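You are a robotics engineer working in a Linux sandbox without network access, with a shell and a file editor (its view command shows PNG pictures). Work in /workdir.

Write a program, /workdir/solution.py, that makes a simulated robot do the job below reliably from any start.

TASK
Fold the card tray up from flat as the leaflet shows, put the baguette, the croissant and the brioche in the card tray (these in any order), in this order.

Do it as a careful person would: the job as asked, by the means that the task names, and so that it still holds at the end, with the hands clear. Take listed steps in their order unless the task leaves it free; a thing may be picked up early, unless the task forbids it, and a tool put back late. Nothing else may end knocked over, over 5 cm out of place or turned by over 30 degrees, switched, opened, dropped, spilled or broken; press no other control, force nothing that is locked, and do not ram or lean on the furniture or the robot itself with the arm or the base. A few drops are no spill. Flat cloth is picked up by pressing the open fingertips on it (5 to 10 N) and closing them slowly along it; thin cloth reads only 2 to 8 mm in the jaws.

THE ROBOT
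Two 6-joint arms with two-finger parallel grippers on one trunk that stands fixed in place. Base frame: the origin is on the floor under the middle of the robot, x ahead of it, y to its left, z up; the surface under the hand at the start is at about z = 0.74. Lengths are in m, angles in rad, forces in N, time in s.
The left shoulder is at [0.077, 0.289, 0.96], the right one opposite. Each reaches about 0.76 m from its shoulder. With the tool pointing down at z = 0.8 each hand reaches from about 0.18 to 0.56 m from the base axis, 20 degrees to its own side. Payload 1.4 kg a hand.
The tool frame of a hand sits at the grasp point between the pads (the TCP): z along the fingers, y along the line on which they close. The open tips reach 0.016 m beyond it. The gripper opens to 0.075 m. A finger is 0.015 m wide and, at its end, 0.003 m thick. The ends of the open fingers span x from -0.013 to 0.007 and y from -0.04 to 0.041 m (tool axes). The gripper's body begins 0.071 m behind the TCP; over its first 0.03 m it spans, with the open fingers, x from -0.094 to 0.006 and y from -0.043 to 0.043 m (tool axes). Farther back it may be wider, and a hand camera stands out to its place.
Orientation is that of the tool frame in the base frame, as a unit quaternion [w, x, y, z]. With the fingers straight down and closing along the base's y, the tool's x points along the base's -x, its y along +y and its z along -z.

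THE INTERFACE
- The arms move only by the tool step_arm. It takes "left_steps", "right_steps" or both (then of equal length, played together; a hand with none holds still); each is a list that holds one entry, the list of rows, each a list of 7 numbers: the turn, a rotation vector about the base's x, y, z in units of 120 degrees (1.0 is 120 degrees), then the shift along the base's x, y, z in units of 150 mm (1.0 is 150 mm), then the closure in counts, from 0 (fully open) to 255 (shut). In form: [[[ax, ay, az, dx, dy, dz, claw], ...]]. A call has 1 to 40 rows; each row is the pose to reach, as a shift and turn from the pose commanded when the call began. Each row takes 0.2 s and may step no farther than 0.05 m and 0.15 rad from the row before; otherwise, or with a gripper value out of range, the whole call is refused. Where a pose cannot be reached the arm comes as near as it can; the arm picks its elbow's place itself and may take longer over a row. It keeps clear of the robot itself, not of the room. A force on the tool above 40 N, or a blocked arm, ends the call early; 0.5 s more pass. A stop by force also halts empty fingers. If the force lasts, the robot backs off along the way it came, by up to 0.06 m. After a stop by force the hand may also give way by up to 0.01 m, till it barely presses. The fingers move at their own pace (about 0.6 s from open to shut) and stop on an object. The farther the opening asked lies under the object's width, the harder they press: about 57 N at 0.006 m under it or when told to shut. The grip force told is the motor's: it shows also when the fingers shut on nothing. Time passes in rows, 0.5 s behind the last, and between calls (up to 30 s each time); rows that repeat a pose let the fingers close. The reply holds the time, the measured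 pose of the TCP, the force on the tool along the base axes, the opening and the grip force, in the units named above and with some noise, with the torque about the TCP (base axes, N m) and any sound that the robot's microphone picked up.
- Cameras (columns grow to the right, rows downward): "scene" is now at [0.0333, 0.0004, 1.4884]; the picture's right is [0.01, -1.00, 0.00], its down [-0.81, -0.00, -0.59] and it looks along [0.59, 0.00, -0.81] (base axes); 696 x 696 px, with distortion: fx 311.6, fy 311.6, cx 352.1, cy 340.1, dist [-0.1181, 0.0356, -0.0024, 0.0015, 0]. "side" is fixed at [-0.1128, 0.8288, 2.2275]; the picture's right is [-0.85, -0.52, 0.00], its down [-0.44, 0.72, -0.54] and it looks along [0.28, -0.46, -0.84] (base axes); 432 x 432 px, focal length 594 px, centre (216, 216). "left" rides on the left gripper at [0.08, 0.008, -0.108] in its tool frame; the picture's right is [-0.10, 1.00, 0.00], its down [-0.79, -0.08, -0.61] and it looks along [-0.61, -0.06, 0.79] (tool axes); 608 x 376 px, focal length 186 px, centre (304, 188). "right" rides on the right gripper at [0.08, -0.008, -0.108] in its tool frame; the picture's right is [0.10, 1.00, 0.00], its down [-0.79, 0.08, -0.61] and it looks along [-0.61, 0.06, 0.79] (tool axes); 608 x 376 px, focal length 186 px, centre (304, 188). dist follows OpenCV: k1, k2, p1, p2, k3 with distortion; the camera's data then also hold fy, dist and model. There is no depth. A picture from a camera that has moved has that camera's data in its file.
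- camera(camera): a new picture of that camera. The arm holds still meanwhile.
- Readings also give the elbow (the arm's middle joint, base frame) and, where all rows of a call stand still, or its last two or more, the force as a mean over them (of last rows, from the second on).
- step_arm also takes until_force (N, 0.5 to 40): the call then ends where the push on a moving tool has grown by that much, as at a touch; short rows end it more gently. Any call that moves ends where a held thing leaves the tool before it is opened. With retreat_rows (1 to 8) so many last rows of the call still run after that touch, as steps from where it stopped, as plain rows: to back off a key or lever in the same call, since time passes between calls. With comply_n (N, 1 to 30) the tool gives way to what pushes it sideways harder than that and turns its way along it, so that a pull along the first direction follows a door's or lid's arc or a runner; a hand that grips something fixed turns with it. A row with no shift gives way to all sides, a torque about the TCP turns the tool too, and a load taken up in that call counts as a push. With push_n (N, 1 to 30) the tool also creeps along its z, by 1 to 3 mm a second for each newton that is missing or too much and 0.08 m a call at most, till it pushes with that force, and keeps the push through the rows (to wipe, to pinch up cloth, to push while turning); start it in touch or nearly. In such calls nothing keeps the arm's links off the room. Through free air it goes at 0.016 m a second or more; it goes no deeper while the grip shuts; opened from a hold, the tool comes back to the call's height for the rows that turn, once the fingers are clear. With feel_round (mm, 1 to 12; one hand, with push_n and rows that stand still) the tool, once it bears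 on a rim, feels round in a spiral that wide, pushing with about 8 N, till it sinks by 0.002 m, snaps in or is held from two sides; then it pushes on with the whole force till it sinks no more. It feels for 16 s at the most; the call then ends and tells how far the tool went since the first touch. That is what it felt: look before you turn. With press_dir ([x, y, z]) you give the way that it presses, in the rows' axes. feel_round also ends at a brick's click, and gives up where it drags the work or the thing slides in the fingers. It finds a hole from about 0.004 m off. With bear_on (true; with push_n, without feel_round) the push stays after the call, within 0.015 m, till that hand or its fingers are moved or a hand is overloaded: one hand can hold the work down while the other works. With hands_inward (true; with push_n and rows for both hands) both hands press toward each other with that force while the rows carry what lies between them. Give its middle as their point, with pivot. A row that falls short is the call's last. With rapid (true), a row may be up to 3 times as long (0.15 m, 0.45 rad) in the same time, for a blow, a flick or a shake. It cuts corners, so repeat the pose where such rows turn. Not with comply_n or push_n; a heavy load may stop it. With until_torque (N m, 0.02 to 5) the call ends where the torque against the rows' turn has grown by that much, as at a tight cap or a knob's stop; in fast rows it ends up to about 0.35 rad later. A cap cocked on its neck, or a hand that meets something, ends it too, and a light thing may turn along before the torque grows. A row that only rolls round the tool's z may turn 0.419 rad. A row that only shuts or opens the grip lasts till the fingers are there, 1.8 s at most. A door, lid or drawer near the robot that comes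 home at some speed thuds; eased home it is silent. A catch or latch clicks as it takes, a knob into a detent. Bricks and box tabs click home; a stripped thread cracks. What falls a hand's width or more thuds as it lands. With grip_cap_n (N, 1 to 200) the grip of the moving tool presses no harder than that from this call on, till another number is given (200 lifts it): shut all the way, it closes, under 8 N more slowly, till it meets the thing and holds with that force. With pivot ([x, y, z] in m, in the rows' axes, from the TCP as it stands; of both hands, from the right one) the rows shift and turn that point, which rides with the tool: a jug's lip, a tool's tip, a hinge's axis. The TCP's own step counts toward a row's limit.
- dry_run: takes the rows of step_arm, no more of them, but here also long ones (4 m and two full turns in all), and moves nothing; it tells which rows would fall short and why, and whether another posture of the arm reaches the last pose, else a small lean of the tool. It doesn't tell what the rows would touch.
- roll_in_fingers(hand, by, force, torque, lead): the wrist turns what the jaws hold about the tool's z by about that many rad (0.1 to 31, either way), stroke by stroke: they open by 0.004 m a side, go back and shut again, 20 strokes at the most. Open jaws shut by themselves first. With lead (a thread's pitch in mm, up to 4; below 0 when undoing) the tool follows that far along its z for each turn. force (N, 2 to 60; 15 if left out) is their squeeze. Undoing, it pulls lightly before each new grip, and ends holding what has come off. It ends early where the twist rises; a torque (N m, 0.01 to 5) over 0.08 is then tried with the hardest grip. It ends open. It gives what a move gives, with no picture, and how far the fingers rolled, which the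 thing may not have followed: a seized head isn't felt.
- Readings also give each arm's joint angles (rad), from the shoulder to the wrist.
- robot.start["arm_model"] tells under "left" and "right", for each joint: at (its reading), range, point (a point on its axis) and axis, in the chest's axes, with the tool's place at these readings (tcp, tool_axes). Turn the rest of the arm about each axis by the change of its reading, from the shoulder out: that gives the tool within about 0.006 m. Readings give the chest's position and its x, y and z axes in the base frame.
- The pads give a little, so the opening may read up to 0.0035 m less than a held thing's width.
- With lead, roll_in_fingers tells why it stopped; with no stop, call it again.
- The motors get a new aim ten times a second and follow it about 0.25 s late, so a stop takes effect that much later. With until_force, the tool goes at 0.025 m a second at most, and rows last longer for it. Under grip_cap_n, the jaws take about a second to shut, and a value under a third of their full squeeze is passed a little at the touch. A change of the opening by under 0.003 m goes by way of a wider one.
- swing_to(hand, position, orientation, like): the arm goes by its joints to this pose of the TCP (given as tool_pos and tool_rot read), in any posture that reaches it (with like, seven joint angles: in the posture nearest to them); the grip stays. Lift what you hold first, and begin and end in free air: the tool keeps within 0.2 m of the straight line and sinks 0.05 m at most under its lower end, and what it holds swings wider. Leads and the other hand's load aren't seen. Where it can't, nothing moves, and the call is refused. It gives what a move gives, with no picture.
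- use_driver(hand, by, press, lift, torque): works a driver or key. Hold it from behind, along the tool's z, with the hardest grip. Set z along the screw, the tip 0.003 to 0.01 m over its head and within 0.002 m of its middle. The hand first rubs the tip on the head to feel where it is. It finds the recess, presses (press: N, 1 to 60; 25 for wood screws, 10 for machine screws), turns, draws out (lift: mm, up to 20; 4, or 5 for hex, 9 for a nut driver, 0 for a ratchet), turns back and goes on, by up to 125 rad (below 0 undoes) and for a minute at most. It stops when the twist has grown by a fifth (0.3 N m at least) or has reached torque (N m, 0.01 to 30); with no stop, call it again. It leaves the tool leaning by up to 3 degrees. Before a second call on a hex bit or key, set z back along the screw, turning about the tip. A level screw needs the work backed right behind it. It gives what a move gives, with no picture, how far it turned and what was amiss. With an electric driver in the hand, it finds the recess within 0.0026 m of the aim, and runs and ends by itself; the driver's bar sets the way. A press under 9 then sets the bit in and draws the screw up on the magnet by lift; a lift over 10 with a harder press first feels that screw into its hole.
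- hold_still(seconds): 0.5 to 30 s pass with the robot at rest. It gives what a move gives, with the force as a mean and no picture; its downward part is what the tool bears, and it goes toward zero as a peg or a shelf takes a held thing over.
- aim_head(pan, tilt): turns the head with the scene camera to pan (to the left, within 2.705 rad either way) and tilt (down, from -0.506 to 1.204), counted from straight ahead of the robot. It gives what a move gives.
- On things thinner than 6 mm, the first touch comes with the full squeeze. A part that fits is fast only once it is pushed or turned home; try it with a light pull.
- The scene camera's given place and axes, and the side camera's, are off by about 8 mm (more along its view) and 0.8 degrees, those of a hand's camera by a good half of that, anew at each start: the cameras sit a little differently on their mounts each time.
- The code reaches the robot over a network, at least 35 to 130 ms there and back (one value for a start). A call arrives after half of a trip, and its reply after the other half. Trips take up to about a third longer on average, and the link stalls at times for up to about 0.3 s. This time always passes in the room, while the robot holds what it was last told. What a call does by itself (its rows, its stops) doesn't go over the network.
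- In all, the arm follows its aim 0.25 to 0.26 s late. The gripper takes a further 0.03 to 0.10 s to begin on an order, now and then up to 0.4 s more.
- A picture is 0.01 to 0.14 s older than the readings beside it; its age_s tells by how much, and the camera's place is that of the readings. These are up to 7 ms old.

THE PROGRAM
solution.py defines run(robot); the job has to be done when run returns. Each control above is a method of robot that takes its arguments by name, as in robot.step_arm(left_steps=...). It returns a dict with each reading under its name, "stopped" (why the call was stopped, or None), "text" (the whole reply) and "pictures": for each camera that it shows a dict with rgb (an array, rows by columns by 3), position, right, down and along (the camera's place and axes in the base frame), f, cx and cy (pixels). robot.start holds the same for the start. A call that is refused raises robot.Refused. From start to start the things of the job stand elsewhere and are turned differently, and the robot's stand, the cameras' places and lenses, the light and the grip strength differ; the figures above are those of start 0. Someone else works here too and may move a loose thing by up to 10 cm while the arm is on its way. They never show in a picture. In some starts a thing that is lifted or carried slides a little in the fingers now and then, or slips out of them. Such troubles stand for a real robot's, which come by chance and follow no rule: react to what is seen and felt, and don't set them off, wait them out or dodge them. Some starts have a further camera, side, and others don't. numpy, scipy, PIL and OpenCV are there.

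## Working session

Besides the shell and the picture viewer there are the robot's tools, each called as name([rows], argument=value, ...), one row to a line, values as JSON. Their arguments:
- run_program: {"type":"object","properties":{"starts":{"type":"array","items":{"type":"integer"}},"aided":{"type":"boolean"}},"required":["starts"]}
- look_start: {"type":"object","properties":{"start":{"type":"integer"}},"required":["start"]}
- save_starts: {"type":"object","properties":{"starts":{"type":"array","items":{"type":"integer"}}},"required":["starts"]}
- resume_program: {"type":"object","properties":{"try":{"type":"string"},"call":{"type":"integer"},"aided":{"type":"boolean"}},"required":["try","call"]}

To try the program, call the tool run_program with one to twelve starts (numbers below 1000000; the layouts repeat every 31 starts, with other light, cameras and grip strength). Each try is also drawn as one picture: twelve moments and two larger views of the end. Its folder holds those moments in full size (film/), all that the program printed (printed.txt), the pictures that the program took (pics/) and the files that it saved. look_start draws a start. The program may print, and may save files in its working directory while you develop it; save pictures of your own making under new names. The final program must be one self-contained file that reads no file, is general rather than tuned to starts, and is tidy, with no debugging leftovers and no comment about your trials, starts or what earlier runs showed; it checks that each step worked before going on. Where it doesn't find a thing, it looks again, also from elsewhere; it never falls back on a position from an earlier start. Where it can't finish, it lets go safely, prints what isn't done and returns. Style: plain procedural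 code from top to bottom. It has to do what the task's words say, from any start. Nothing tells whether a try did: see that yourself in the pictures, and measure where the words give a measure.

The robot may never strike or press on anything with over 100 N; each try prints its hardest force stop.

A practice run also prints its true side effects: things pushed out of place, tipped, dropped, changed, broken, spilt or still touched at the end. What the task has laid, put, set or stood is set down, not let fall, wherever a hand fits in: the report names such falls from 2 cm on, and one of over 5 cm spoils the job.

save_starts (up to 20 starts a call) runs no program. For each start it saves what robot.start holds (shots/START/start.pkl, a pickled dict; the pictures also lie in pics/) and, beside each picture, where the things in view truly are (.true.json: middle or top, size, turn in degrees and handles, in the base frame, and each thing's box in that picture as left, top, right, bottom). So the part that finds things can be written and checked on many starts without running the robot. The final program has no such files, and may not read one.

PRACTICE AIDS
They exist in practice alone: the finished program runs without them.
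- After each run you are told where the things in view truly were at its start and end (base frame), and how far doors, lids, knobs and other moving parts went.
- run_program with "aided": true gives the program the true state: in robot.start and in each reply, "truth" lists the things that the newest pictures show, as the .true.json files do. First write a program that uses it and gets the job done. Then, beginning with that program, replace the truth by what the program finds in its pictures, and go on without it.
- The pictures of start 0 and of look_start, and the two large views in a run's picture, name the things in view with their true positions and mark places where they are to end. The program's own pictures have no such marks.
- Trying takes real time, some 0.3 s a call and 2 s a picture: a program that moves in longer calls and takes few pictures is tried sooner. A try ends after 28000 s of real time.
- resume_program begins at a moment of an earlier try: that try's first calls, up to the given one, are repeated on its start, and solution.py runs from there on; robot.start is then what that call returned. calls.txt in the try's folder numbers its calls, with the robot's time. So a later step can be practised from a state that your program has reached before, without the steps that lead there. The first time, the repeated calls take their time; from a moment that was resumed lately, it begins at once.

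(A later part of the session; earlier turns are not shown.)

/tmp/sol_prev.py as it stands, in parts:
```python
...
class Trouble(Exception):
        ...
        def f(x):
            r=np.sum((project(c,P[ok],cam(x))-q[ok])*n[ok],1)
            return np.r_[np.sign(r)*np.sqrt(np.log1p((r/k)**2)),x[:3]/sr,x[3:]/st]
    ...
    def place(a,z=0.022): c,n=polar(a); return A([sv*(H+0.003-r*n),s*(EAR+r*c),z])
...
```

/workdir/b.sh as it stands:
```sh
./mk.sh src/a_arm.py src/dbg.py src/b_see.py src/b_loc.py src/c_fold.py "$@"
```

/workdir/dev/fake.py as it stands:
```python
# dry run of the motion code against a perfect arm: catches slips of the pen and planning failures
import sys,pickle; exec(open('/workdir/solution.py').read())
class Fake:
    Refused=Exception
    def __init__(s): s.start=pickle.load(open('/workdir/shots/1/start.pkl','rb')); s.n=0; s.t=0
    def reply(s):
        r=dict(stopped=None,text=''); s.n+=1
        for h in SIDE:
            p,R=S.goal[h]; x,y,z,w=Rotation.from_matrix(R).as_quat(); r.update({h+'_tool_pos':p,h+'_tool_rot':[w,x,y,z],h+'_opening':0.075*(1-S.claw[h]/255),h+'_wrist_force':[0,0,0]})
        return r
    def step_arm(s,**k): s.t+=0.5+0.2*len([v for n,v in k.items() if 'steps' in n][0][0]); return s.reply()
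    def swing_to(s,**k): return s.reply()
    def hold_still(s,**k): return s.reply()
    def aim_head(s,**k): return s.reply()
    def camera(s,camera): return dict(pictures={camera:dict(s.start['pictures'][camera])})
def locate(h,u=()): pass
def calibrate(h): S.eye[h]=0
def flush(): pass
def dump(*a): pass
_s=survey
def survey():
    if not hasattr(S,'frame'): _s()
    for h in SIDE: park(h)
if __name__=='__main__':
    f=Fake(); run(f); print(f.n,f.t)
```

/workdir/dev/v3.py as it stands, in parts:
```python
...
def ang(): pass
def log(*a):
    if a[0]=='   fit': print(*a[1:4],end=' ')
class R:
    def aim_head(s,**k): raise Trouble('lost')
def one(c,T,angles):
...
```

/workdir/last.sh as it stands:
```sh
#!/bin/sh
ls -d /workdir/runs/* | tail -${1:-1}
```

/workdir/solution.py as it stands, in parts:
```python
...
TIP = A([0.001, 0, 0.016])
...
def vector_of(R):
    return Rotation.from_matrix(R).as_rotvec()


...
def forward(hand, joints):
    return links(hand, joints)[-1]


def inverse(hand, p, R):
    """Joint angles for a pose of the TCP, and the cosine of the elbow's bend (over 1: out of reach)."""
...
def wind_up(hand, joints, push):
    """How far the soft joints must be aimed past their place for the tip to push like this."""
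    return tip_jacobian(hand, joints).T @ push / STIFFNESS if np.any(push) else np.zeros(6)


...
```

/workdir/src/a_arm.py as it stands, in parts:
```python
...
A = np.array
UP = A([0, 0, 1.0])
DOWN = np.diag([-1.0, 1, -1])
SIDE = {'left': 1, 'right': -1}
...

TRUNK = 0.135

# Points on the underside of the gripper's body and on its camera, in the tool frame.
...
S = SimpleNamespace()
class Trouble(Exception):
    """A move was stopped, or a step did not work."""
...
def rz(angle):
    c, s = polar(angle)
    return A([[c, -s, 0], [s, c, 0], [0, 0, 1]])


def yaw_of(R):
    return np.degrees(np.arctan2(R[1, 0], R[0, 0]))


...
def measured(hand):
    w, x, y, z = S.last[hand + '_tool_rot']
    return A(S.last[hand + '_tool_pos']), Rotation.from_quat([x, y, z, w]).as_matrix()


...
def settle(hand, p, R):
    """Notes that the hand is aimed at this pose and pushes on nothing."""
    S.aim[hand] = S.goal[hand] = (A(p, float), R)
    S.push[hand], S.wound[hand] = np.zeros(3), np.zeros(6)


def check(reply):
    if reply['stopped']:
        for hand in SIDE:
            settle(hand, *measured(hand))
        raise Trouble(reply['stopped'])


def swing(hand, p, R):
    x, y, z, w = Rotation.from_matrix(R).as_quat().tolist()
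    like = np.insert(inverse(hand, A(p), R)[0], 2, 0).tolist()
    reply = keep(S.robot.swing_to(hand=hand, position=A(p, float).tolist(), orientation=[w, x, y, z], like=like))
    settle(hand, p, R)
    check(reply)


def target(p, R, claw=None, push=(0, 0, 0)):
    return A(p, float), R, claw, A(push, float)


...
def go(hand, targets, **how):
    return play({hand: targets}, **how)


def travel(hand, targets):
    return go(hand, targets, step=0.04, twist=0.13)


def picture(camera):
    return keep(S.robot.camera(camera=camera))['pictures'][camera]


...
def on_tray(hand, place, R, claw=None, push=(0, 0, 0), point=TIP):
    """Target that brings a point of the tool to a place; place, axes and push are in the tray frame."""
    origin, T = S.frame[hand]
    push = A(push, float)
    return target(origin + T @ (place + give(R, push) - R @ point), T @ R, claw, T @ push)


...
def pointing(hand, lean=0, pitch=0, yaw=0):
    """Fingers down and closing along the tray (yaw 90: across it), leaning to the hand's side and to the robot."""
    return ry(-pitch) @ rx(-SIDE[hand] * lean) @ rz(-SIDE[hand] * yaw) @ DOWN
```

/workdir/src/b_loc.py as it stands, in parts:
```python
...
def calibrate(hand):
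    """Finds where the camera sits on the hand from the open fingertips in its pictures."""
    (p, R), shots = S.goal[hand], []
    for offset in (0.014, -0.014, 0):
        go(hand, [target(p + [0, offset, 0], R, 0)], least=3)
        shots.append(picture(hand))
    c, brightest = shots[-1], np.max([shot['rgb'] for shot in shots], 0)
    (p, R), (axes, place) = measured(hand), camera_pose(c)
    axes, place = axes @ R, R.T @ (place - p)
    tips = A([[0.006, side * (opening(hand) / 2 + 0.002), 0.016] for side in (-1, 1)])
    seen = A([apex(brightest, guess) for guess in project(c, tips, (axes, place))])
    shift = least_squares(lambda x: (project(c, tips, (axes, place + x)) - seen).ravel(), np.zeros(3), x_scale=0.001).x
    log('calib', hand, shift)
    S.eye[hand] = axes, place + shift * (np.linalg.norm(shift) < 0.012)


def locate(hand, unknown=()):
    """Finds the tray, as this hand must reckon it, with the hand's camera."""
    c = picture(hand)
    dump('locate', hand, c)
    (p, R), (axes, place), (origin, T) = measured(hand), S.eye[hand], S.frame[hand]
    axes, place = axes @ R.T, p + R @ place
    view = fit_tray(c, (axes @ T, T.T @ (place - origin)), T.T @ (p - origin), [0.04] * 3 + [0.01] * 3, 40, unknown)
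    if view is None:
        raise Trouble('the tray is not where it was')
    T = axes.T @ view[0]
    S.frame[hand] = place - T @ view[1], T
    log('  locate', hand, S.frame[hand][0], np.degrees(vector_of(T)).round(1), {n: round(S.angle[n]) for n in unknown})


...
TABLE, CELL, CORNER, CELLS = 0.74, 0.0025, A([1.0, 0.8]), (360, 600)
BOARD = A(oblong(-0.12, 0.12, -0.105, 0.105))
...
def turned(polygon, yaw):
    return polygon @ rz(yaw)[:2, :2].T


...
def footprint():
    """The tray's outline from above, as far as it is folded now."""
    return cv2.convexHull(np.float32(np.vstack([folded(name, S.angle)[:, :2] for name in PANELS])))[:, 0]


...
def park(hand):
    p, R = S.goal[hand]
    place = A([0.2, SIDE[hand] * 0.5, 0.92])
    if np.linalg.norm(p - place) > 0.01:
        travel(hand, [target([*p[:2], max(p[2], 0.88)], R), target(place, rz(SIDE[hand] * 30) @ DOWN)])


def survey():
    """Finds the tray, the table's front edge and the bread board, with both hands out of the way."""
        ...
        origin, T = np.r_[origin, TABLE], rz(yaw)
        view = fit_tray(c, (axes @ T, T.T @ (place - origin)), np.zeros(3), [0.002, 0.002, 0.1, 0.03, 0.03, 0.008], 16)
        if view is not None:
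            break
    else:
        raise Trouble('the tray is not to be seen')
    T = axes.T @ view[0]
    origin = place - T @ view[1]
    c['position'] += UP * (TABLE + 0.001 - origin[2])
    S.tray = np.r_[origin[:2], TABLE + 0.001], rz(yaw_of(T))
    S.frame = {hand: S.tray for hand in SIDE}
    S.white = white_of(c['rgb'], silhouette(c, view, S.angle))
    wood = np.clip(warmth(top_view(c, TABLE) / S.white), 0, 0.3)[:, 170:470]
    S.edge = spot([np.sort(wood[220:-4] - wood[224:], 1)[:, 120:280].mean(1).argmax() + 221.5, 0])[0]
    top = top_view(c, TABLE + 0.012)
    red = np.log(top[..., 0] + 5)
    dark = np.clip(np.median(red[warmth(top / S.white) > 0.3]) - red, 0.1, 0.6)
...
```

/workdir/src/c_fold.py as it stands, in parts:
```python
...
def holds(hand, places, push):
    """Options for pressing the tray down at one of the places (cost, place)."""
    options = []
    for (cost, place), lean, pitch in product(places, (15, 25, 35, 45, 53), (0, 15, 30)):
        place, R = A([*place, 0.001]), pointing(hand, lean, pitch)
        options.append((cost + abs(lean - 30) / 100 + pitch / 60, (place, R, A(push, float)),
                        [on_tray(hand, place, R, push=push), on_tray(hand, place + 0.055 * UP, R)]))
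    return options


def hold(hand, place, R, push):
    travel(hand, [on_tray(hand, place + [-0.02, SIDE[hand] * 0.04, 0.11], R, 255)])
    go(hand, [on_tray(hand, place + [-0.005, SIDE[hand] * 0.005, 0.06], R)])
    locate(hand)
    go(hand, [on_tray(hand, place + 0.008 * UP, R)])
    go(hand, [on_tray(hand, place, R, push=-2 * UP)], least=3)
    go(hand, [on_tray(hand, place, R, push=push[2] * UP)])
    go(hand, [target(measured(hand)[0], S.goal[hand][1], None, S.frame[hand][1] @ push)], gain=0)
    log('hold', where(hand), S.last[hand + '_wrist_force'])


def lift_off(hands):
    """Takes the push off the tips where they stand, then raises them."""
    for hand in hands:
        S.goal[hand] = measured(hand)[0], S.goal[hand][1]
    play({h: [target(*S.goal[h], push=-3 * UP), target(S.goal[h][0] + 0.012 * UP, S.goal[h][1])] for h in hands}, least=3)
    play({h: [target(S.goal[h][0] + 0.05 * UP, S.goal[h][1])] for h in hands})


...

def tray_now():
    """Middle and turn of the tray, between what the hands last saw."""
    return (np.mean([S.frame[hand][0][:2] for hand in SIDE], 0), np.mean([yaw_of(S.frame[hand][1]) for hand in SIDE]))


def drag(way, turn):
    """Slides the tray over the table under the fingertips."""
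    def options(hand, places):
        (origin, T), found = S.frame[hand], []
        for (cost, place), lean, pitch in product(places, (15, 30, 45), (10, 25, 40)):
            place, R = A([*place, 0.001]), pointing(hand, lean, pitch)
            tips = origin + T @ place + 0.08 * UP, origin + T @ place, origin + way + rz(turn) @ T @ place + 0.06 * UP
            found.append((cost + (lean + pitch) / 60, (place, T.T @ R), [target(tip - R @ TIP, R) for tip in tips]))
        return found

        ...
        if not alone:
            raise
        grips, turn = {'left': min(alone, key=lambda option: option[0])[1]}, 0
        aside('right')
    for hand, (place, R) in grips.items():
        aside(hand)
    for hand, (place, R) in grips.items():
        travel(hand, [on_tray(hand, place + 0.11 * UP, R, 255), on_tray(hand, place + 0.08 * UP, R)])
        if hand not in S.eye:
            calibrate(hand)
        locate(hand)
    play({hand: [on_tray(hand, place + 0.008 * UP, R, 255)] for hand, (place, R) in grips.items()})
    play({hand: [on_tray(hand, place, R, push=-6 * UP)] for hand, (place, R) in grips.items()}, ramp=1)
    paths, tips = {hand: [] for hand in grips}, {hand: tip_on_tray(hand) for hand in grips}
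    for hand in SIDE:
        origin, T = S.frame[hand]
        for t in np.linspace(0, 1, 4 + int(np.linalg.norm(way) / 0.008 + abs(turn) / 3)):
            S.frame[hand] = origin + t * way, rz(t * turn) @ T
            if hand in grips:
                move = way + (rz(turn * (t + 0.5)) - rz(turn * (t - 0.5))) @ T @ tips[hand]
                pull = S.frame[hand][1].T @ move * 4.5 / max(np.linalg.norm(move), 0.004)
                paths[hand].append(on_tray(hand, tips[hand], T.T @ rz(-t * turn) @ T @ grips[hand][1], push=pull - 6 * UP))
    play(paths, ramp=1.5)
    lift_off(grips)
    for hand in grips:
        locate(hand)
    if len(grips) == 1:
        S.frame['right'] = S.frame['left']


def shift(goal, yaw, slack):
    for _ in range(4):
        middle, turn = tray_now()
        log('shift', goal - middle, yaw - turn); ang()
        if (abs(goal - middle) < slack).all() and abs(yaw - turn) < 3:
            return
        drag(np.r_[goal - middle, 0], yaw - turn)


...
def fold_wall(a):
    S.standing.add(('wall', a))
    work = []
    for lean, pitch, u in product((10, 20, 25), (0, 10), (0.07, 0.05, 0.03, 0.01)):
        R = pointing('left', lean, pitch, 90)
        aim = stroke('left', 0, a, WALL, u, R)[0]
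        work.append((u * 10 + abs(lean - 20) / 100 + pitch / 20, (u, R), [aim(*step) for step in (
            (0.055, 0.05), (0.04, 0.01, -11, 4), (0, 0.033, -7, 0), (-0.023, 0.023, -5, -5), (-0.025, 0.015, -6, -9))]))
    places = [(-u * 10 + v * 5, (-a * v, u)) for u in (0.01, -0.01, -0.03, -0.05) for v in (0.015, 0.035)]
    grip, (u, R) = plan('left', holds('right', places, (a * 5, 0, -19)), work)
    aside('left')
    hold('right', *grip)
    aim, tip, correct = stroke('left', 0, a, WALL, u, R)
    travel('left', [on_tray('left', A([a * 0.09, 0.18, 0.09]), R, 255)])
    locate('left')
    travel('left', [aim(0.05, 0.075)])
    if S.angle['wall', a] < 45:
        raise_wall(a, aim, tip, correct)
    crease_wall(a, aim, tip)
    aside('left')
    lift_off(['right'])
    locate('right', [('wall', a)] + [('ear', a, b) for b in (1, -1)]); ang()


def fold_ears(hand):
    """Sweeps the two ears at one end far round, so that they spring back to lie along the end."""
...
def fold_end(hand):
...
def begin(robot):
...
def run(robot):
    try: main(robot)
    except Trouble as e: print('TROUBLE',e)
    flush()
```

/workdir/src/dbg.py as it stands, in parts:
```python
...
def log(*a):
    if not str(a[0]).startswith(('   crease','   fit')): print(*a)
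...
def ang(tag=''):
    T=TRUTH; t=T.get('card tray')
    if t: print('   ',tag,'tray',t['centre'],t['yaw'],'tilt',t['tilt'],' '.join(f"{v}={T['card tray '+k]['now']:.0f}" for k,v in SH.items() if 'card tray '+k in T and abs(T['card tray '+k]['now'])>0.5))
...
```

```bash
cd /workdir; python3 - <<'E'
s=open('src/c_fold.py').read()
s=s.replace('''def shift(goal, yaw, slack):
    for _ in range(4):
        middle, turn = tray_now()
        log('shift', goal - middle, yaw - turn); ang()
        if (abs(goal - middle) < slack).all() and abs(yaw - turn) < 3:
            return
        drag(np.r_[goal - middle, 0], yaw - turn)
''','''def room_to_board(middle, yaw):
    """The gap between the bread board and the tray, were that to lie so."""
    board = np.float32(S.board[0] + turned(BOARD, S.board[1]))
    tray = np.float32(middle + turned(footprint(), yaw))
    return min(-cv2.pointPolygonTest(one, corner.tolist(), True) for one, other in ((board, tray), (tray, board)) for corner in other)


def shift(x, slack, room):
    """Lays the tray square at this distance, as near to the middle as leaves room to the board."""
    for _ in range(4):
        middle, yaw = tray_now()
        passing = min(0.008, room_to_board(middle, yaw))
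        goal = next((goal for y in np.arange(0.11, 0.5, 0.005) for goal in [A([x, y])] if room_to_board(goal, 0) > room
                     and all(room_to_board(middle + t * (goal - middle), (1 - t) * yaw) >= passing for t in (0.25, 0.5, 0.75))),
                    A([x, middle[1]]))
        log('shift', goal, goal - middle, -yaw); ang()
        if abs(x - middle[0]) < slack and -0.008 < middle[1] - goal[1] < 0.02 and abs(yaw) < 3:
            return
        drag(np.r_[goal - middle, 0], -yaw)


def first_look():
    """Sets the head camera right by what the left hand sees from close by."""
    travel('left', [on_tray('left', A([0, 0, z]), S.tray[1].T @ pointing('left', 15, 10), 0) for z in (0.13, 0.07)])
    calibrate('left')
    locate('left')
    S.bias = (S.frame['left'][0] - S.tray[0]) * [1, 1, 0]
    S.frame['right'] = S.tray = S.tray[0] + S.bias, S.tray[1]
    S.edge, S.board = S.edge + S.bias[0], (S.board[0] + S.bias[:2], S.board[1])
    log('bias', S.bias, S.edge)
''')
s=s.replace('''    go(hand, [on_tray(hand, place + [-0.005, SIDE[hand] * 0.005, 0.06], R)])
    locate(hand)''','''    go(hand, [on_tray(hand, place + [-0.005, SIDE[hand] * 0.005, 0.06], R)])
    locate(hand)''')
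s=s.replace('''        if hand not in S.eye:
            calibrate(hand)
''','')
s=s.replace("    go(hand, [on_tray(hand, place + 0.008 * UP, R)])\n","    go(hand, [on_tray(hand, place + 0.008 * UP, R, 255)])\n")
open('src/c_fold.py','w').write(s)
s=open('src/c_fold.py').read()
s=s.replace("    calibrate('left')\n","")
open('src/c_fold.py','w').write(s)
s=open('src/b_loc.py').read()
s=s.replace('''    c = picture(hand)
    dump('locate', hand, c)''','''    c = picture(hand) if hand in S.eye else calibrate(hand)
    dump('locate', hand, c)''').replace("< 0.012)\n","< 0.012)\n    return c\n")
open('src/b_loc.py','w').write(s)
E
cat > src/m_a.py <<'E'
def main(robot):
    begin(robot)
    for hand in SIDE: swing(hand, A([0.2, SIDE[hand] * 0.5, 0.92]), rz(SIDE[hand] * 30) @ DOWN)
    survey(); first_look()
    shift(max(S.edge+0.113,0.325),0.006,0.015)
    fold_wall(-1); shift(np.clip(0.40,S.edge+0.05,S.edge+0.15),0.02,0.035); fold_wall(1); fold_ears('left'); fold_ears('right'); survey(); fold_end('right'); fold_end('left'); survey()
E
./b.sh src/m_a.py
python3 - <<'E'
s=open('/workdir/dev/fake.py').read()
s=s.replace("def __init__(s): s.start=pickle.load(open('/workdir/shots/1/start.pkl','rb'))","def __init__(s,k): s.start=pickle.load(open(f'/workdir/shots/{k}/start.pkl','rb'))")
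s=s.replace("    f=Fake(); run(f); print(f.n,f.t)","""    def log(*a):
        if a[0] in('plan','shift'): L.append(a)
    for k in list(map(int,sys.argv[1:])) or range(31):
        L=[]; S.__dict__.clear(); f=Fake(k); print(k,end=' '); run(f); print('edge %.2f'%S.edge,np.round(tray_now()[0],2),[float(a[1]) for a in L if a[0]=='plan'],f.n,round(f.t))""")
open('/workdir/dev/fake.py','w').write(s)
E
time python3 dev/fake.py
```

```text
0 edge 0.25 [0.4  0.16] [-1.11, -0.82, -1.11, -0.92, -0.18, -1.22, -0.46, -0.46] 202 295
1 edge 0.24 [0.39 0.11] [-1.11, -0.88, -1.11, -0.97, -0.18, -0.88, -0.46, -0.46] 202 294
2 edge 0.25 [0.4  0.16] [-1.11, -0.82, -1.11, -0.92, -0.18, -1.22, -0.46, -0.46] 202 297
3 edge 0.26 [0.4  0.14] [-1.19, -0.82, -1.11, -0.94, -0.18, -0.88, -0.46, -0.46] 202 298
4 edge 0.31 [0.4  0.22] [-1.4, -1.02, -1.11, -0.87, -0.29, -1.55, -0.71, -0.64] 202 297
5 edge 0.36 [0.41 0.11] [-1.11, -1.02, -1.11, -0.97, -0.43, -0.8, -0.46, -0.46] 202 295
6 edge 0.26 [0.4  0.17] [-1.61, -0.82, -1.11, -0.88, -0.18, -1.22, -0.52, -0.47] 202 299
7 edge 0.31 [0.4  0.15] [-1.86, -0.82, -1.11, -0.93, -0.18, -0.88, -0.46, -0.46] 202 299
8 edge 0.30 [0.41 0.11] [-1.11, -0.82, -0.97, -0.43, -0.8, -0.47, -0.46] 193 278
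9 edge 0.25 [0.4  0.18] [-1.11, -0.82, -1.11, -0.88, -0.18, -1.22, -0.5, -0.47] 202 295
10 edge 0.25 [0.4  0.16] [-1.11, -0.82, -1.11, -0.92, -0.18, -1.22, -0.46, -0.46] 202 295
11 edge 0.19 [0.34 0.15] [-1.11, -0.88, -1.11, -0.88, -0.18, -1.38, -0.33, -0.39] 202 296
12 edge 0.26 [0.4  0.17] [-1.11, -0.82, -1.11, -0.9, -0.18, -1.22, -0.53, -0.47] 202 296
13 edge 0.24 [0.39 0.14] [-1.11, -0.88, -1.11, -0.93, -0.18, -0.88, -0.46, -0.46] 202 297
14 edge 0.24 [0.39 0.15] [-1.11, -0.88, -1.11, -0.93, -0.18, -0.88, -0.46, -0.46] 202 294
15 edge 0.30 [0.41 0.11] [-1.4, -0.82, -0.97, -0.43, -0.8, -0.47, -0.46] 193 281
16 edge 0.30 [0.4  0.19] [-1.36, -0.83, -1.11, -0.88, -0.18, -1.13, -0.48, -0.55] 202 297
17 edge 0.25 [0.4  0.11] [-1.36, -0.88, -1.11, -0.97, -0.18, -0.88, -0.46, -0.46] 203 301
18 edge 0.26 [0.4  0.12] [-1.15, -0.82, -1.11, -0.97, -0.18, -0.88, -0.46, -0.46] 202 297
19 edge 0.30 [0.41 0.11] [-1.11, -0.82, -0.97, -0.43, -0.8, -0.47, -0.46] 193 279
20 edge 0.20 [0.35 0.11] [-1.11, -0.88, -1.11, -0.88, -0.18, -1.38, -0.37, -0.38] 202 293
21 edge 0.24 [0.39 0.12] [-1.11, -0.88, -1.11, -0.97, -0.18, -0.88, -0.46, -0.46] 202 295
22 edge 0.22 [0.37 0.11] [-1.11, -0.88, -1.11, -0.93, -0.18, -0.97, -0.43, -0.46] 202 295
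23 TROUBLE the two hands cannot both reach the tray
edge 0.34 [0.45 0.29] [-1.4] 11 20
24 edge 0.35 [0.4  0.12] [-1.11, -0.82, -1.11, -0.97, -0.18, -0.88, -0.46, -0.46] 202 299
25 edge 0.20 [0.35 0.12] [-1.11, -0.88, -1.11, -0.88, -0.18, -1.38, -0.37, -0.41] 202 296
26 edge 0.26 [0.4  0.11] [-1.11, -0.82, -1.11, -0.97, -0.18, -0.88, -0.46, -0.46] 202 295
27 TROUBLE the two hands cannot both reach the tray
edge 0.36 [0.47 0.37] [-2.15] 11 22
28 edge 0.28 [0.4  0.11] [-1.11, -0.82, -0.97, -0.18, -0.88, -0.46, -0.46] 193 277
29 TROUBLE the two hands cannot both reach the tray
edge 0.36 [0.47 0.22] [-1.4] 18 35
30 edge 0.24 [0.39 0.11] [-1.11, -0.88, -1.11, -0.97, -0.18, -0.88, -0.46, -0.46] 202 296
real	2m41.087s
user	2m39.658s
sys	0m1.273s
```

run_program(starts=[1,20,8], aided=true)

```text
start 1: the program ran to its end; ended at 61 s after 48 calls; force stops 0; side effects: card tray is still touched; picture: runs/044_start1/film.png
truly, at the start (base frame, m): card tray middle [0.413, 0.098, 0.741], turned -84.0 degrees; baguette middle [0.496, -0.276, 0.77], turned -59.0 degrees; card tray inside top [0.417, 0.098, 0.742], turned -84.0 degrees; croissant middle [0.587, -0.426, 0.771], turned -59.0 degrees; brioche middle [0.515, -0.365, 0.78], turned -59.0 degrees; card tray front wall middle [0.303, 0.086, 0.741], turned to 0.0 degrees (shut 90.0, open 0.0); card tray right front ear middle [0.32, -0.061, 0.741], turned to 0.0 degrees (shut 90.0, open 0.0); card tray right outer wall middle [0.427, -0.035, 0.741], turned to 0.0 degrees (shut 90.0, open 0.0); card tray right wall top middle [0.43, -0.059, 0.741], turned to 0.0 degrees (shut 90.0, open 0.0); card tray right inner wall middle [0.432, -0.083, 0.741], turned to 0.0 degrees (shut 90.0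, open 0.0); card tray left front ear middle [0.289, 0.233, 0.741], turned to 0.0 degrees (shut 90.0, open 0.0); card tray left outer wall middle [0.4, 0.23, 0.741], turned to 0.0 degrees (shut 90.0, open 0.0); card tray left wall top middle [0.397, 0.254, 0.741], turned to 0.0 degrees (shut 90.0, open 0.0); card tray back wall middle [0.523, 0.109, 0.741], turned to 0.0 degrees (shut 90.0, open 0.0); card tray right back ear middle [0.537, -0.038, 0.741], turned to 0.0 degrees (shut 90.0, open 0.0); card tray left inner wall middle [0.394, 0.278, 0.741], turned to 0.0 degrees (shut 90.0, open 0.0)
truly, at the end (base frame, m): card tray middle [0.354, 0.112, 0.741], turned -90.0 degrees; baguette middle [0.496, -0.276, 0.77], turned -59.0 degrees; card tray inside top [0.358, 0.112, 0.742], turned -90.0 degrees; croissant middle [0.587, -0.426, 0.771], turned -59.0 degrees; brioche middle [0.515, -0.365, 0.78], turned -59.0 degrees; card tray back wall middle [0.465, 0.112, 0.741], turned to 0.0 degrees (shut 90.0, open 0.0); card tray right outer wall middle [0.355, -0.021, 0.741], turned to 0.1 degrees (shut 90.0, open 0.0); card tray left outer wall middle [0.354, 0.245, 0.741], turned to 0.1 degrees (shut 90.0, open 0.0); card tray front wall middle [0.244, 0.111, 0.741], turned to 0.0 degrees (shut 90.0, open 0.0); card tray left inner wall middle [0.353, 0.293, 0.741], turned to -0.0 degrees (shut 90.0, open 0.0); card tray left wall top middle [0.353, 0.269, 0.741], turned to 0.5 degrees (shut 90.0, open 0.0); card tray right wall top middle [0.355, -0.046, 0.741], turned to 0.6 degrees (shut 90.0, open 0.0); card tray right back ear middle [0.464, -0.036, 0.741], turned to 0.0 degrees (shut 90.0, open 0.0); card tray left back ear middle [0.463, 0.26, 0.741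], turned to 0.0 degrees (shut 90.0, open 0.0); card tray right inner wall middle [0.355, -0.07, 0.741], turned to -0.0 degrees (shut 90.0, open 0.0); card tray left front ear middle [0.244, 0.259, 0.741], turned to 0.0 degrees (shut 90.0, open 0.0)
truly, parts that move: card tray front wall turns from 90 (shut) to 0 (open) degrees: 0 at the start, 0 to 0 on the way, 0 at the end; card tray right front ear turns from 90 (shut) to 0 (open) degrees: 0 at the start, 0 to 0 on the way, 0 at the end; card tray right outer wall turns from 90 (shut) to 0 (open) degrees: 0 at the start, -0.1 to 0.1 on the way, 0.1 at the end; card tray right wall top turns from 90 (shut) to 0 (open) degrees: 0 at the start, 0 to 0.6 on the way, 0.6 at the end; card tray right inner wall turns from 90 (shut) to 0 (open) degrees: 0 at the start, 0 to 0 on the way, -0 at the end; card tray left front ear turns from 90 (shut) to 0 (open) degrees: 0 at the start, 0 to 0 on the way, 0 at the end; card tray left outer wall turns from 90 (shut) to 0 (open) degrees: 0 at the start, -0.1 to 0.1 on the way, 0.1 at the end; card tray left wall top turns from 90 (shut) to 0 (open) degrees: 0 at the start, 0 to 0.5 on the way, 0.5 at the end
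survey [0.4026 0.1021 0.741 ] 5.2 edge 0.236 board (array([ 0.52 , -0.345]), -60)
     tray [0.413, 0.098, 0.741] -84.0 tilt 0 
calib left [-0.002   0.0002  0.0006]
  locate left [0.4125 0.0984 0.7402] [-0.2  1.7  8.1] {}
bias [ 0.0099 -0.0037 -0.    ] 0.24616396545427754
shift [0.3592 0.11  ] [-0.0534  0.0116] -6.651598160806217
     tray [0.413, 0.098, 0.741] -84.0 tilt 0 
plan -1.11 [ 0.    -0.14   0.001] [ 14. -11.  -4.] [array([0.   , 0.14 , 0.001])]
calib right [-0.0004  0.0014  0.0014]
  locate right [0.416  0.0937 0.7329] [-2.2  2.1  4.3] {}
  locate left [0.4135 0.0967 0.7389] [-0.1  2.3  7.8] {}
  locate right [0.3681 0.103  0.7339] [-2.2  1.5 -0.6] {}
  locate left [0.3704 0.1072 0.7394] [-0.1  1.4  2.8] {}
shift [0.3592 0.11  ] [-0.0101  0.0049] -1.1299767117211097
     tray [0.363, 0.107, 0.741] -89.0 tilt 0 
plan -1.11 [ 0.    -0.14   0.001] [ 17. -11.   2.] [array([0.   , 0.14 , 0.001])]
  locate right [0.3682 0.1002 0.7331] [-2.3  1.9 -0.9] {}
  locate left [0.3627 0.1064 0.7396] [-0.2  2.4  2.8] {}
  locate right [0.3609 0.1083 0.7336] [-2.   1.4 -1.4] {}
  locate left [0.3623 0.1116 0.7402] [-0.3  1.2  2.3] {}
shift [0.3592 0.11  ] [-0.0025  0.0001] -0.46270688949537686
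     tray [0.354, 0.111, 0.741] -90.0 tilt 0 Rt=1
plan -0.88 [0.035 0.01  0.001] [45.  0.  0.] [0.01]
  locate right [0.3543 0.1144 0.7394] [-2.4  2.4 -1.9] {}
  NOTE stopped in row 2 (right hand): the arm was blocked; the commanded pose is now the measured one
TROUBLE stopped in row 2 (right hand): the arm was blocked; the commanded pose is now the measured one

start 20: the program ran to its end; ended at 96 s after 67 calls; force stops 0; side effects: card tray is still touched; picture: runs/044_start20/film.png
truly, at the start (base frame, m): card tray middle [0.389, 0.123, 0.741], turned -83.0 degrees; baguette middle [0.581, -0.311, 0.77], turned 173.0 degrees; card tray inside top [0.393, 0.123, 0.742], turned -83.0 degrees; croissant middle [0.407, -0.291, 0.771], turned 173.0 degrees; brioche middle [0.499, -0.271, 0.78], turned 173.0 degrees; card tray front wall middle [0.279, 0.109, 0.741], turned to 0.0 degrees (shut 90.0, open 0.0); card tray right front ear middle [0.3, -0.038, 0.741], turned to 0.0 degrees (shut 90.0, open 0.0); wooden bread board middle [0.494, -0.301, 0.746], turned 173.0 degrees; card tray right outer wall middle [0.406, -0.009, 0.741], turned to 0.0 degrees (shut 90.0, open 0.0); card tray right wall top middle [0.409, -0.033, 0.741], turned to 0.0 degrees (shut 90.0, open 0.0); card tray right inner wall middle [0.412, -0.057, 0.741], turned to 0.0 degrees (shut 90.0, open 0.0); card tray left front ear middle [0.262, 0.256, 0.741], turned to 0.0 degrees (shut 90.0, open 0.0); card tray left outer wall middle [0.372, 0.255, 0.741], turned to 0.0 degrees (shut 90.0, open 0.0); card tray left wall top middle [0.369, 0.279, 0.741], turned to 0.0 degrees (shut 90.0, open 0.0); card tray back wall middle [0.499, 0.137, 0.741], turned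 to 0.0 degrees (shut 90.0, open 0.0); card tray right back ear middle [0.516, -0.01, 0.741], turned to 0.0 degrees (shut 90.0, open 0.0)
truly, at the end (base frame, m): card tray middle [0.328, 0.111, 0.741], turned -93.0 degrees; baguette middle [0.581, -0.311, 0.77], turned 173.0 degrees; card tray inside top [0.332, 0.11, 0.742], turned -93.0 degrees; croissant middle [0.407, -0.291, 0.771], turned 173.0 degrees; brioche middle [0.499, -0.271, 0.78], turned 173.0 degrees; card tray right outer wall middle [0.321, -0.022, 0.741], turned to 0.1 degrees (shut 90.0, open 0.0); card tray back wall middle [0.438, 0.105, 0.741], turned to 0.0 degrees (shut 90.0, open 0.0); card tray right wall top middle [0.319, -0.046, 0.741], turned to 0.5 degrees (shut 90.0, open 0.0); card tray front wall middle [0.217, 0.117, 0.741], turned to 0.1 degrees (shut 90.0, open 0.0); card tray right inner wall middle [0.318, -0.07, 0.741], turned to -0.0 degrees (shut 90.0, open 0.0); card tray right back ear middle [0.429, -0.043, 0.741], turned to 0.0 degrees (shut 90.0, open 0.0); card tray left front ear middle [0.227, 0.265, 0.741], turned to 0.0 degrees (shut 90.0, open 0.0); card tray right front ear middle [0.211, -0.031, 0.741], turned to 0.0 degrees (shut 90.0, open 0.0); card tray left outer wall middle [0.335, 0.243, 0.741], turned to 0.0 degrees (shut 90.0, open 0.0); card tray left wall top middle [0.336, 0.268, 0.741], turned to 0.5 degrees (shut 90.0, open 0.0); card tray left back ear middle [0.445, 0.253, 0.741], turned to 0.0 degrees (shut 90.0, open 0.0)
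truly, parts that move: card tray front wall turns from 90 (shut) to 0 (open) degrees: 0 at the start, 0 to 0.1 on the way, 0.1 at the end; card tray right front ear turns from 90 (shut) to 0 (open) degrees: 0 at the start, 0 to 0 on the way, 0 at the end; card tray right outer wall turns from 90 (shut) to 0 (open) degrees: 0 at the start, -0.1 to 0.1 on the way, 0.1 at the end; card tray right wall top turns from 90 (shut) to 0 (open) degrees: 0 at the start, 0 to 0.5 on the way, 0.5 at the end; card tray right inner wall turns from 90 (shut) to 0 (open) degrees: 0 at the start, 0 to 0 on the way, -0 at the end; card tray left front ear turns from 90 (shut) to 0 (open) degrees: 0 at the start, 0 to 0 on the way, 0 at the end; card tray left outer wall turns from 90 (shut) to 0 (open) degrees: 0 at the start, -0.1 to 0.1 on the way, 0 at the end; card tray left wall top turns from 90 (shut) to 0 (open) degrees: 0 at the start, 0 to 0.6 on the way, 0.5 at the end
survey [0.3891 0.1325 0.741 ] 7.5 edge 0.201 board (array([ 0.49  , -0.2875]), -8)
     tray [0.389, 0.123, 0.741] -83.0 tilt 0 
calib left [ 0.001   0.0008 -0.0035]
  locate left [0.3896 0.1232 0.7406] [ 0.4  0.7 10.6] {}
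bias [ 0.0005 -0.0093 -0.    ] 0.20173024721052618
shift [0.325 0.11 ] [-0.0646 -0.0132] -9.078425684306156
     tray [0.389, 0.123, 0.741] -83.0 tilt 0 
plan -1.11 [ 0.    -0.14   0.001] [ 14. -11.  -6.] [array([0.   , 0.14 , 0.001])]
calib right [ 0.0062 -0.0017 -0.0088]
  locate right [0.3775 0.1186 0.7367] [-1.2  0.1 12.4] {}
  locate left [0.3934 0.1258 0.7384] [ 0.7  1.4 10.4] {}
  locate right [0.3205 0.109  0.7377] [-1.  -0.3  6. ] {}
  locate left [0.342  0.1122 0.7394] [0.5 0.2 4.1] {}
shift [0.325 0.11 ] [-0.0063 -0.0006] -5.052532314158571
     tray [0.33, 0.111, 0.741] -89.0 tilt 0 Lt=1
plan -1.11 [ 0.    -0.14   0.001] [ 15. -10.  -5.] [array([0.   , 0.14 , 0.001])]
  locate right [0.3189 0.1061 0.7366] [-1.2  0.1  5.9] {}
  locate left [0.3337 0.1127 0.7386] [0.7 1.8 4.3] {}
  locate right [0.3194 0.1084 0.7376] [-0.9 -0.4  1.7] {}
  locate left [0.3391 0.1092 0.7392] [ 0.5  0.3 -0.2] {}
shift [0.325 0.11 ] [-0.0042  0.0012] -0.7266485727760205
     tray [0.328, 0.11, 0.741] -93.0 tilt 0 Lt=1
plan -1.18 [ 0.015 -0.03   0.001] [35.  0.  0.] [0.07]
  locate right [0.3272 0.1102 0.7392] [-0.1 -1.6  1.3] {}
hold [  9.5 -32.3  -0.2] [2.6, -2.0, 18.8]
  locate left [0.3285 0.1168 0.7358] [ 0.3  2.5 -0.4] {}
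  NOTE left hand out of reach, approached as far as the arm can: row 1 (row 1: the arm would meet the robot's body; short by 0.003 m and 0.0 rad)
   push [-1.6 60.4] [ -36.6 -116.4] 0.0 
   push [-1.  59.1] [ -36.1 -114.6] 0.0 
   push [-2.  59.8] [ -36.3 -116.1] 0.0 
   push [-1.9 59.6] [ -36.6 -116.9] 0.0 
TROUBLE a long wall does not come up

start 8: the program ran to its end; ended at 49 s after 35 calls; force stops 0; side effects: card tray is still touched; picture: runs/044_start8/film.png
truly, at the start (base frame, m): card tray middle [0.503, 0.098, 0.741], turned -88.0 degrees; baguette middle [0.477, -0.307, 0.77], turned -14.0 degrees; card tray inside top [0.507, 0.098, 0.742], turned -88.0 degrees; croissant middle [0.647, -0.35, 0.771], turned -14.0 degrees; brioche middle [0.553, -0.357, 0.78], turned -14.0 degrees; card tray front wall middle [0.392, 0.093, 0.741], turned to 0.0 degrees (shut 90.0, open 0.0); card tray right front ear middle [0.4, -0.055, 0.741], turned to 0.0 degrees (shut 90.0, open 0.0); card tray left front ear middle [0.388, 0.241, 0.741], turned to 0.0 degrees (shut 90.0, open 0.0); card tray right outer wall middle [0.508, -0.035, 0.741], turned to 0.0 degrees (shut 90.0, open 0.0); card tray right wall top middle [0.509, -0.06, 0.741], turned to 0.0 degrees (shut 90.0, open 0.0); card tray right inner wall middle [0.51, -0.083, 0.741], turned to 0.0 degrees (shut 90.0, open 0.0); card tray left outer wall middle [0.497, 0.23, 0.741], turned to 0.0 degrees (shut 90.0, open 0.0); card tray left wall top middle [0.496, 0.255, 0.741], turned to 0.0 degrees (shut 90.0, open 0.0); card tray left inner wall middle [0.495, 0.279, 0.741], turned to 0.0 degrees (shut 90.0, open 0.0); card tray back wall middle [0.613, 0.102, 0.741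], turned to 0.0 degrees (shut 90.0, open 0.0); card tray right back ear middle [0.618, -0.046, 0.741], turned to 0.0 degrees (shut 90.0, open 0.0)
truly, at the end (base frame, m): card tray middle [0.415, 0.11, 0.741], turned -88.0 degrees; baguette middle [0.477, -0.307, 0.77], turned -14.0 degrees; card tray inside top [0.419, 0.11, 0.742], turned -88.0 degrees; croissant middle [0.647, -0.35, 0.771], turned -14.0 degrees; brioche middle [0.553, -0.357, 0.78], turned -14.0 degrees; card tray back wall middle [0.525, 0.114, 0.741], turned to 0.1 degrees (shut 90.0, open 0.0); card tray right outer wall middle [0.42, -0.023, 0.741], turned to 0.1 degrees (shut 90.0, open 0.0); card tray left outer wall middle [0.41, 0.243, 0.741], turned to 0.1 degrees (shut 90.0, open 0.0); card tray front wall middle [0.304, 0.106, 0.741], turned to 0.1 degrees (shut 90.0, open 0.0); card tray left inner wall middle [0.408, 0.291, 0.741], turned to -0.0 degrees (shut 90.0, open 0.0); card tray right wall top middle [0.42, -0.047, 0.741], turned to 0.4 degrees (shut 90.0, open 0.0); card tray left wall top middle [0.409, 0.267, 0.741], turned to 0.4 degrees (shut 90.0, open 0.0); card tray right back ear middle [0.529, -0.034, 0.741], turned to 0.0 degrees (shut 90.0, open 0.0); card tray left back ear middle [0.518, 0.262, 0.741], turned to 0.0 degrees (shut 90.0, open 0.0); card tray left front ear middle [0.3, 0.254, 0.741], turned to 0.0 degrees (shut 90.0, open 0.0); card tray right inner wall middle [0.421, -0.071, 0.741], turned to -0.0 degrees (shut 90.0, open 0.0)
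truly, parts that move: card tray front wall turns from 90 (shut) to 0 (open) degrees: 0 at the start, 0 to 0.1 on the way, 0.1 at the end; card tray right front ear turns from 90 (shut) to 0 (open) degrees: 0 at the start, 0 to 0 on the way, 0 at the end; card tray left front ear turns from 90 (shut) to 0 (open) degrees: 0 at the start, 0 to 0 on the way, 0 at the end; card tray right outer wall turns from 90 (shut) to 0 (open) degrees: 0 at the start, -0.1 to 0.1 on the way, 0.1 at the end; card tray right wall top turns from 90 (shut) to 0 (open) degrees: 0 at the start, 0 to 0.4 on the way, 0.4 at the end; card tray right inner wall turns from 90 (shut) to 0 (open) degrees: 0 at the start, 0 to 0 on the way, -0 at the end; card tray left outer wall turns from 90 (shut) to 0 (open) degrees: 0 at the start, -0.1 to 0.1 on the way, 0.1 at the end; card tray left wall top turns from 90 (shut) to 0 (open) degrees: 0 at the start, 0 to 0.4 on the way, 0.4 at the end
survey [0.5    0.1001 0.741 ] 2.2 edge 0.296 board (array([ 0.5525, -0.32  ]), -14)
     tray [0.503, 0.098, 0.741] -88.0 tilt 0 
calib left [ 0.0045 -0.0007 -0.0053]
  locate left [0.5054 0.0964 0.7416] [ 0.7 -1.6 -1.5] {}
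bias [ 0.0054 -0.0037  0.    ] 0.3016181533211143
shift [0.4146 0.11  ] [-0.0908  0.0136] -0.3479046695144228
     tray [0.503, 0.098, 0.741] -88.0 tilt 0 
plan -1.11 [ 0.    -0.14   0.001] [ 15. -10.  -1.] [array([0.   , 0.14 , 0.001])]
calib right [-0.0012 -0.0024  0.0004]
  locate right [0.5035 0.1037 0.7424] [-0.4 -0.8  2.4] {}
  locate left [0.4942 0.1002 0.7358] [ 1.4 -1.  -1.6] {}
  locate right [0.4178 0.1157 0.7446] [ 0.1 -1.   2. ] {}
  locate left [0.4097 0.109  0.7359] [ 1.4 -1.8 -2. ] {}
shift [0.4146 0.11  ] [ 0.0009 -0.0023] 0.005178456927982689
     tray [0.414, 0.109, 0.741] -88.0 tilt 0 
plan -0.88 [0.035 0.01  0.001] [45.  0.  0.] [0.01]
  locate right [0.4119 0.1175 0.7435] [ 0.1 -0.8  2.5] {}
  NOTE stopped in row 2 (right hand): the arm was blocked; the commanded pose is now the measured one
TROUBLE stopped in row 2 (right hand): the arm was blocked; the commanded pose is now the measured one
```

```bash
cd /workdir; for r in $(./last.sh 3); do echo "== $r"; grep -v "^  locate.*{}\|^     tray\|^plan\|^calib" $r/printed.txt | head -c 2300; done
```

```text
== /workdir/runs/044_start1
survey [0.4026 0.1021 0.741 ] 5.2 edge 0.236 board (array([ 0.52 , -0.345]), -60)
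bias [ 0.0099 -0.0037 -0.    ] 0.24616396545427754
shift [0.3592 0.11  ] [-0.0534  0.0116] -6.651598160806217
shift [0.3592 0.11  ] [-0.0101  0.0049] -1.1299767117211097
shift [0.3592 0.11  ] [-0.0025  0.0001] -0.46270688949537686
  NOTE stopped in row 2 (right hand): the arm was blocked; the commanded pose is now the measured one
TROUBLE stopped in row 2 (right hand): the arm was blocked; the commanded pose is now the measured one
== /workdir/runs/044_start20
survey [0.3891 0.1325 0.741 ] 7.5 edge 0.201 board (array([ 0.49  , -0.2875]), -8)
bias [ 0.0005 -0.0093 -0.    ] 0.20173024721052618
shift [0.325 0.11 ] [-0.0646 -0.0132] -9.078425684306156
shift [0.325 0.11 ] [-0.0063 -0.0006] -5.052532314158571
shift [0.325 0.11 ] [-0.0042  0.0012] -0.7266485727760205
hold [  9.5 -32.3  -0.2] [2.6, -2.0, 18.8]
  NOTE left hand out of reach, approached as far as the arm can: row 1 (row 1: the arm would meet the robot's body; short by 0.003 m and 0.0 rad)
   push [-1.6 60.4] [ -36.6 -116.4] 0.0 
   push [-1.  59.1] [ -36.1 -114.6] 0.0 
   push [-2.  59.8] [ -36.3 -116.1] 0.0 
   push [-1.9 59.6] [ -36.6 -116.9] 0.0 
TROUBLE a long wall does not come up
== /workdir/runs/044_start8
survey [0.5    0.1001 0.741 ] 2.2 edge 0.296 board (array([ 0.5525, -0.32  ]), -14)
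bias [ 0.0054 -0.0037  0.    ] 0.3016181533211143
shift [0.4146 0.11  ] [-0.0908  0.0136] -0.3479046695144228
shift [0.4146 0.11  ] [ 0.0009 -0.0023] 0.005178456927982689
  NOTE stopped in row 2 (right hand): the arm was blocked; the commanded pose is now the measured one
TROUBLE stopped in row 2 (right hand): the arm was blocked; the commanded pose is now the measured one
```

```bash
cd /workdir; tail -n 5 runs/044_start1/calls.txt runs/044_start8/calls.txt; grep -l "blocked" runs/*/printed.txt | head -20; cat > /tmp/h.py <<'E'
exec(open('/workdir/solution.py').read())
for name,p,lean,pitch,push in [('ok',(0.385,0.09),45,0,(-5,0,-19)),('ok',(0.369,0.072),45,0,(5,0,-19)),('ok',(0.38,0.08),25,0,(-5,0,-19)),('ok',(0.33,0.10),35,0,(5,0,-19)),('ok20',(0.342,0.08),35,0,(-5,0,-19)),('bad1',(0.389,0.124),45,0,(-5,0,-19)),('bad8',(0.447,0.127),45,0,(-5,0,-19))]:
    R=pointing('right',lean,pitch); P=A([*p,0.742])-R@TIP; q=inverse('right',P,R)[0]
    for f in (A([0,0,push[2]]),A(push)):
        w=wind_up('right',q,f); p2,R2=forward('right',q+w); print(name,f,'dp',(p2-P).round(3),round(np.linalg.norm(p2-P),3),'dR',round(np.linalg.norm(vector_of(R2@R.T)),2),'dq',w.round(2))
E
python3 /tmp/h.py
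```

```text
==> runs/044_start1/calls.txt <==
44 54.7 s camera
45 56.2 s step_arm
46 57.4 s step_arm
47 59.1 s step_arm
48 60.6 s step_arm

==> runs/044_start8/calls.txt <==
31 42.2 s camera
32 43.7 s step_arm
33 44.9 s step_arm
34 46.8 s step_arm
35 48.5 s step_arm
runs/031_start20/printed.txt
runs/032_start20/printed.txt
runs/033_start20/printed.txt
runs/034_start20/printed.txt
runs/044_start1/printed.txt
runs/044_start8/printed.txt
ok [  0   0 -19] dp [-0.038 -0.057 -0.085] 0.11 dR 0.3 dq [ 0.    0.11  0.06  0.09  0.18 -0.06]
ok [ -5   0 -19] dp [-0.069 -0.058 -0.088] 0.126 dR 0.35 dq [ 0.02  0.12  0.08  0.15  0.13 -0.06]
ok [  0   0 -19] dp [-0.036 -0.055 -0.079] 0.103 dR 0.29 dq [ 0.    0.11  0.06  0.09  0.18 -0.06]
ok [  5   0 -19] dp [-0.004 -0.054 -0.074] 0.092 dR 0.28 dq [-0.02  0.09  0.04  0.04  0.23 -0.06]
ok [  0   0 -19] dp [-0.031 -0.054 -0.072] 0.095 dR 0.25 dq [ 0.    0.11  0.06  0.05  0.13 -0.04]
ok [ -5   0 -19] dp [-0.062 -0.057 -0.074] 0.112 dR 0.31 dq [ 0.02  0.12  0.08  0.11  0.08 -0.04]
ok [  0   0 -19] dp [-0.033 -0.063 -0.074] 0.102 dR 0.29 dq [ 0.    0.11  0.06  0.09  0.15 -0.05]
ok [  5   0 -19] dp [-0.001 -0.06  -0.07 ] 0.092 dR 0.27 dq [-0.03  0.1   0.04  0.04  0.21 -0.05]
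ok20 [  0   0 -19] dp [-0.033 -0.059 -0.071] 0.098 dR 0.28 dq [ 0.    0.1   0.06  0.08  0.16 -0.05]
ok20 [ -5   0 -19] dp [-0.064 -0.063 -0.073] 0.116 dR 0.33 dq [ 0.02  0.12  0.08  0.14  0.1  -0.05]
bad1 [  0   0 -19] dp [-0.04  -0.062 -0.094] 0.12 dR 0.32 dq [ 0.    0.12  0.07  0.11  0.17 -0.06]
bad1 [ -5   0 -19] dp [-0.071 -0.063 -0.097] 0.136 dR 0.36 dq [ 0.03  0.13  0.08  0.16  0.12 -0.06]
bad8 [  0   0 -19] dp [-0.043 -0.06  -0.106] 0.129 dR 0.32 dq [ 0.    0.13  0.07  0.09  0.18 -0.06]
bad8 [ -5   0 -19] dp [-0.075 -0.058 -0.109] 0.145 dR 0.37 dq [ 0.03  0.14  0.09  0.14  0.13 -0.06]
```

```bash
cd /workdir; python3 - <<'E'
s=open('src/a_arm.py').read()
s=s.replace("TRUNK = 0.135\n","# Kept clear round the trunk's axis, and the farthest that a pressing hand is aimed past its place.\nTRUNK, STRAIN = 0.142, 0.118\n")
s=s.replace('''    if reply['stopped']:
        for hand in SIDE:
            settle(hand, *measured(hand))
        raise Trouble(reply['stopped'])
''','''    if reply['stopped'] or 'out of reach' in reply['text']:
        for hand in SIDE:
            settle(hand, *measured(hand))
        raise Trouble(reply['stopped'] or 'a pose is out of reach')
''')
open('src/a_arm.py','w').write(s)
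s=open('src/c_fold.py').read()
s=s.replace('''        options.append((cost + abs(lean - 30) / 100 + pitch / 60, (place, R, A(push, float)),
                        [on_tray(hand, place, R, push=push), on_tray(hand, place + 0.055 * UP, R)]))
''','''        p, axes, _, force = on_tray(hand, place, R, push=push)
        joints = inverse(hand, p, axes)[0]
        share = min(1, STRAIN / np.linalg.norm(forward(hand, joints + wind_up(hand, joints, force))[0] - p))
        options.append((cost + abs(lean - 30) / 100 + pitch / 60 + 3 * (1 - share), (place, R, share * A(push)),
                        [target(p, axes, push=share * force), on_tray(hand, place + 0.055 * UP, R)]))
''')
a=s.index('def tray_now'); b=s.index('def drag(way')
s=s[:a]+s[b:]
s=s.replace('''    lift_off(grips)
    for hand in grips:
        locate(hand)
    if len(grips) == 1:
        S.frame['right'] = S.frame['left']
''','''    lift_off(grips)
    survey()
''')
s=s.replace('''    for hand in SIDE:
        origin, T = S.frame[hand]
        for t in np.linspace(0, 1, 4 + int(np.linalg.norm(way) / 0.008 + abs(turn) / 3)):
            S.frame[hand] = origin + t * way, rz(t * turn) @ T
            if hand in grips:
                move = way + (rz(turn * (t + 0.5)) - rz(turn * (t - 0.5))) @ T @ tips[hand]
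                pull = S.frame[hand][1].T @ move * 4.5 / max(np.linalg.norm(move), 0.004)
                paths[hand].append(on_tray(hand, tips[hand], T.T @ rz(-t * turn) @ T @ grips[hand][1], push=pull - 6 * UP))
''','''    for hand in grips:
        origin, T = S.frame[hand]
        for t in np.linspace(0, 1, 4 + int(np.linalg.norm(way) / 0.008 + abs(turn) / 3)):
            S.frame[hand] = origin + t * way, rz(t * turn) @ T
            move = way + (rz(turn * (t + 0.5)) - rz(turn * (t - 0.5))) @ T @ tips[hand]
            pull = S.frame[hand][1].T @ move * 4.5 / max(np.linalg.norm(move), 0.004)
            paths[hand].append(on_tray(hand, tips[hand], T.T @ rz(-t * turn) @ T @ grips[hand][1], push=pull - 6 * UP))
''')
s=s.replace("middle, yaw = tray_now()","middle, yaw = S.tray[0][:2], yaw_of(S.tray[1])")
s=s.replace("for y in np.arange(0.11, 0.5, 0.005)","for y in np.arange(0.11 + 1.5 * max(0.36 - x, 0), 0.5, 0.005)")
s=s.replace("(0.055, 0.05), (0.04, 0.01, -11, 4)","(0.055, 0.05), (0.06, 0), (0.04, 0.01, -11, 4)")
s=s.replace("product((10, 20, 25), (0, 10), (0.07, 0.05, 0.03, 0.01))","product((10, 20, 25), (0, 10), (0.09, 0.07, 0.05, 0.03, 0.01))")
open('src/c_fold.py','w').write(s)
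s=open('src/b_loc.py').read()
s=s.replace("c['position'] += UP * (TABLE + 0.001 - origin[2])","c['position'] += UP * (TABLE + 0.001 - origin[2])")
open('src/b_loc.py','w').write(s)
s=open('dev/fake.py').read()
s=s.replace("    for h in SIDE: park(h)\n","    else: S.tray=S.frame['left']; S.frame['right']=S.tray\n    for h in SIDE: park(h)\n").replace("tray_now()[0]","S.tray[0][:2]")
open('dev/fake.py','w').write(s)
E
sed -i 's/fold_wall(-1); shift/fold_wall(-1); survey(); shift/' src/m_a.py; ./b.sh src/m_a.py; python3 dev/fake.py 1 20 8 4 5 11 25
```

```text
1 edge 0.24 [0.39 0.11] [-1.11, -1.08, -1.11, -0.97, -0.21, -0.88, -0.46, -0.46] 205 316
20 edge 0.20 [0.35 0.12] [-1.11, -1.19, -1.11, -0.97, -0.21, -1.44, -0.35, -0.41] 205 316
8 edge 0.30 [0.41 0.11] [-1.11, -1.18, -0.97, -0.46, -0.88, -0.46, -0.47] 196 298
4 edge 0.31 [0.4  0.22] [-1.4, -1.66, -1.11, -1.03, -0.29, -1.55, -0.71, -0.68] 205 323
5 edge 0.36 [0.41 0.11] [-1.11, -1.38, -1.11, -0.97, -0.46, -0.88, -0.46, -0.47] 205 320
11 TROUBLE the two hands cannot both reach the tray
edge 0.19 [0.33 0.16] [-1.11, -1.19, -0.88, -0.21] 109 170
25 edge 0.20 [0.35 0.12] [-1.11, -1.19, -1.11, -0.97, -0.21, -1.44, -0.36, -0.42] 205 317
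```

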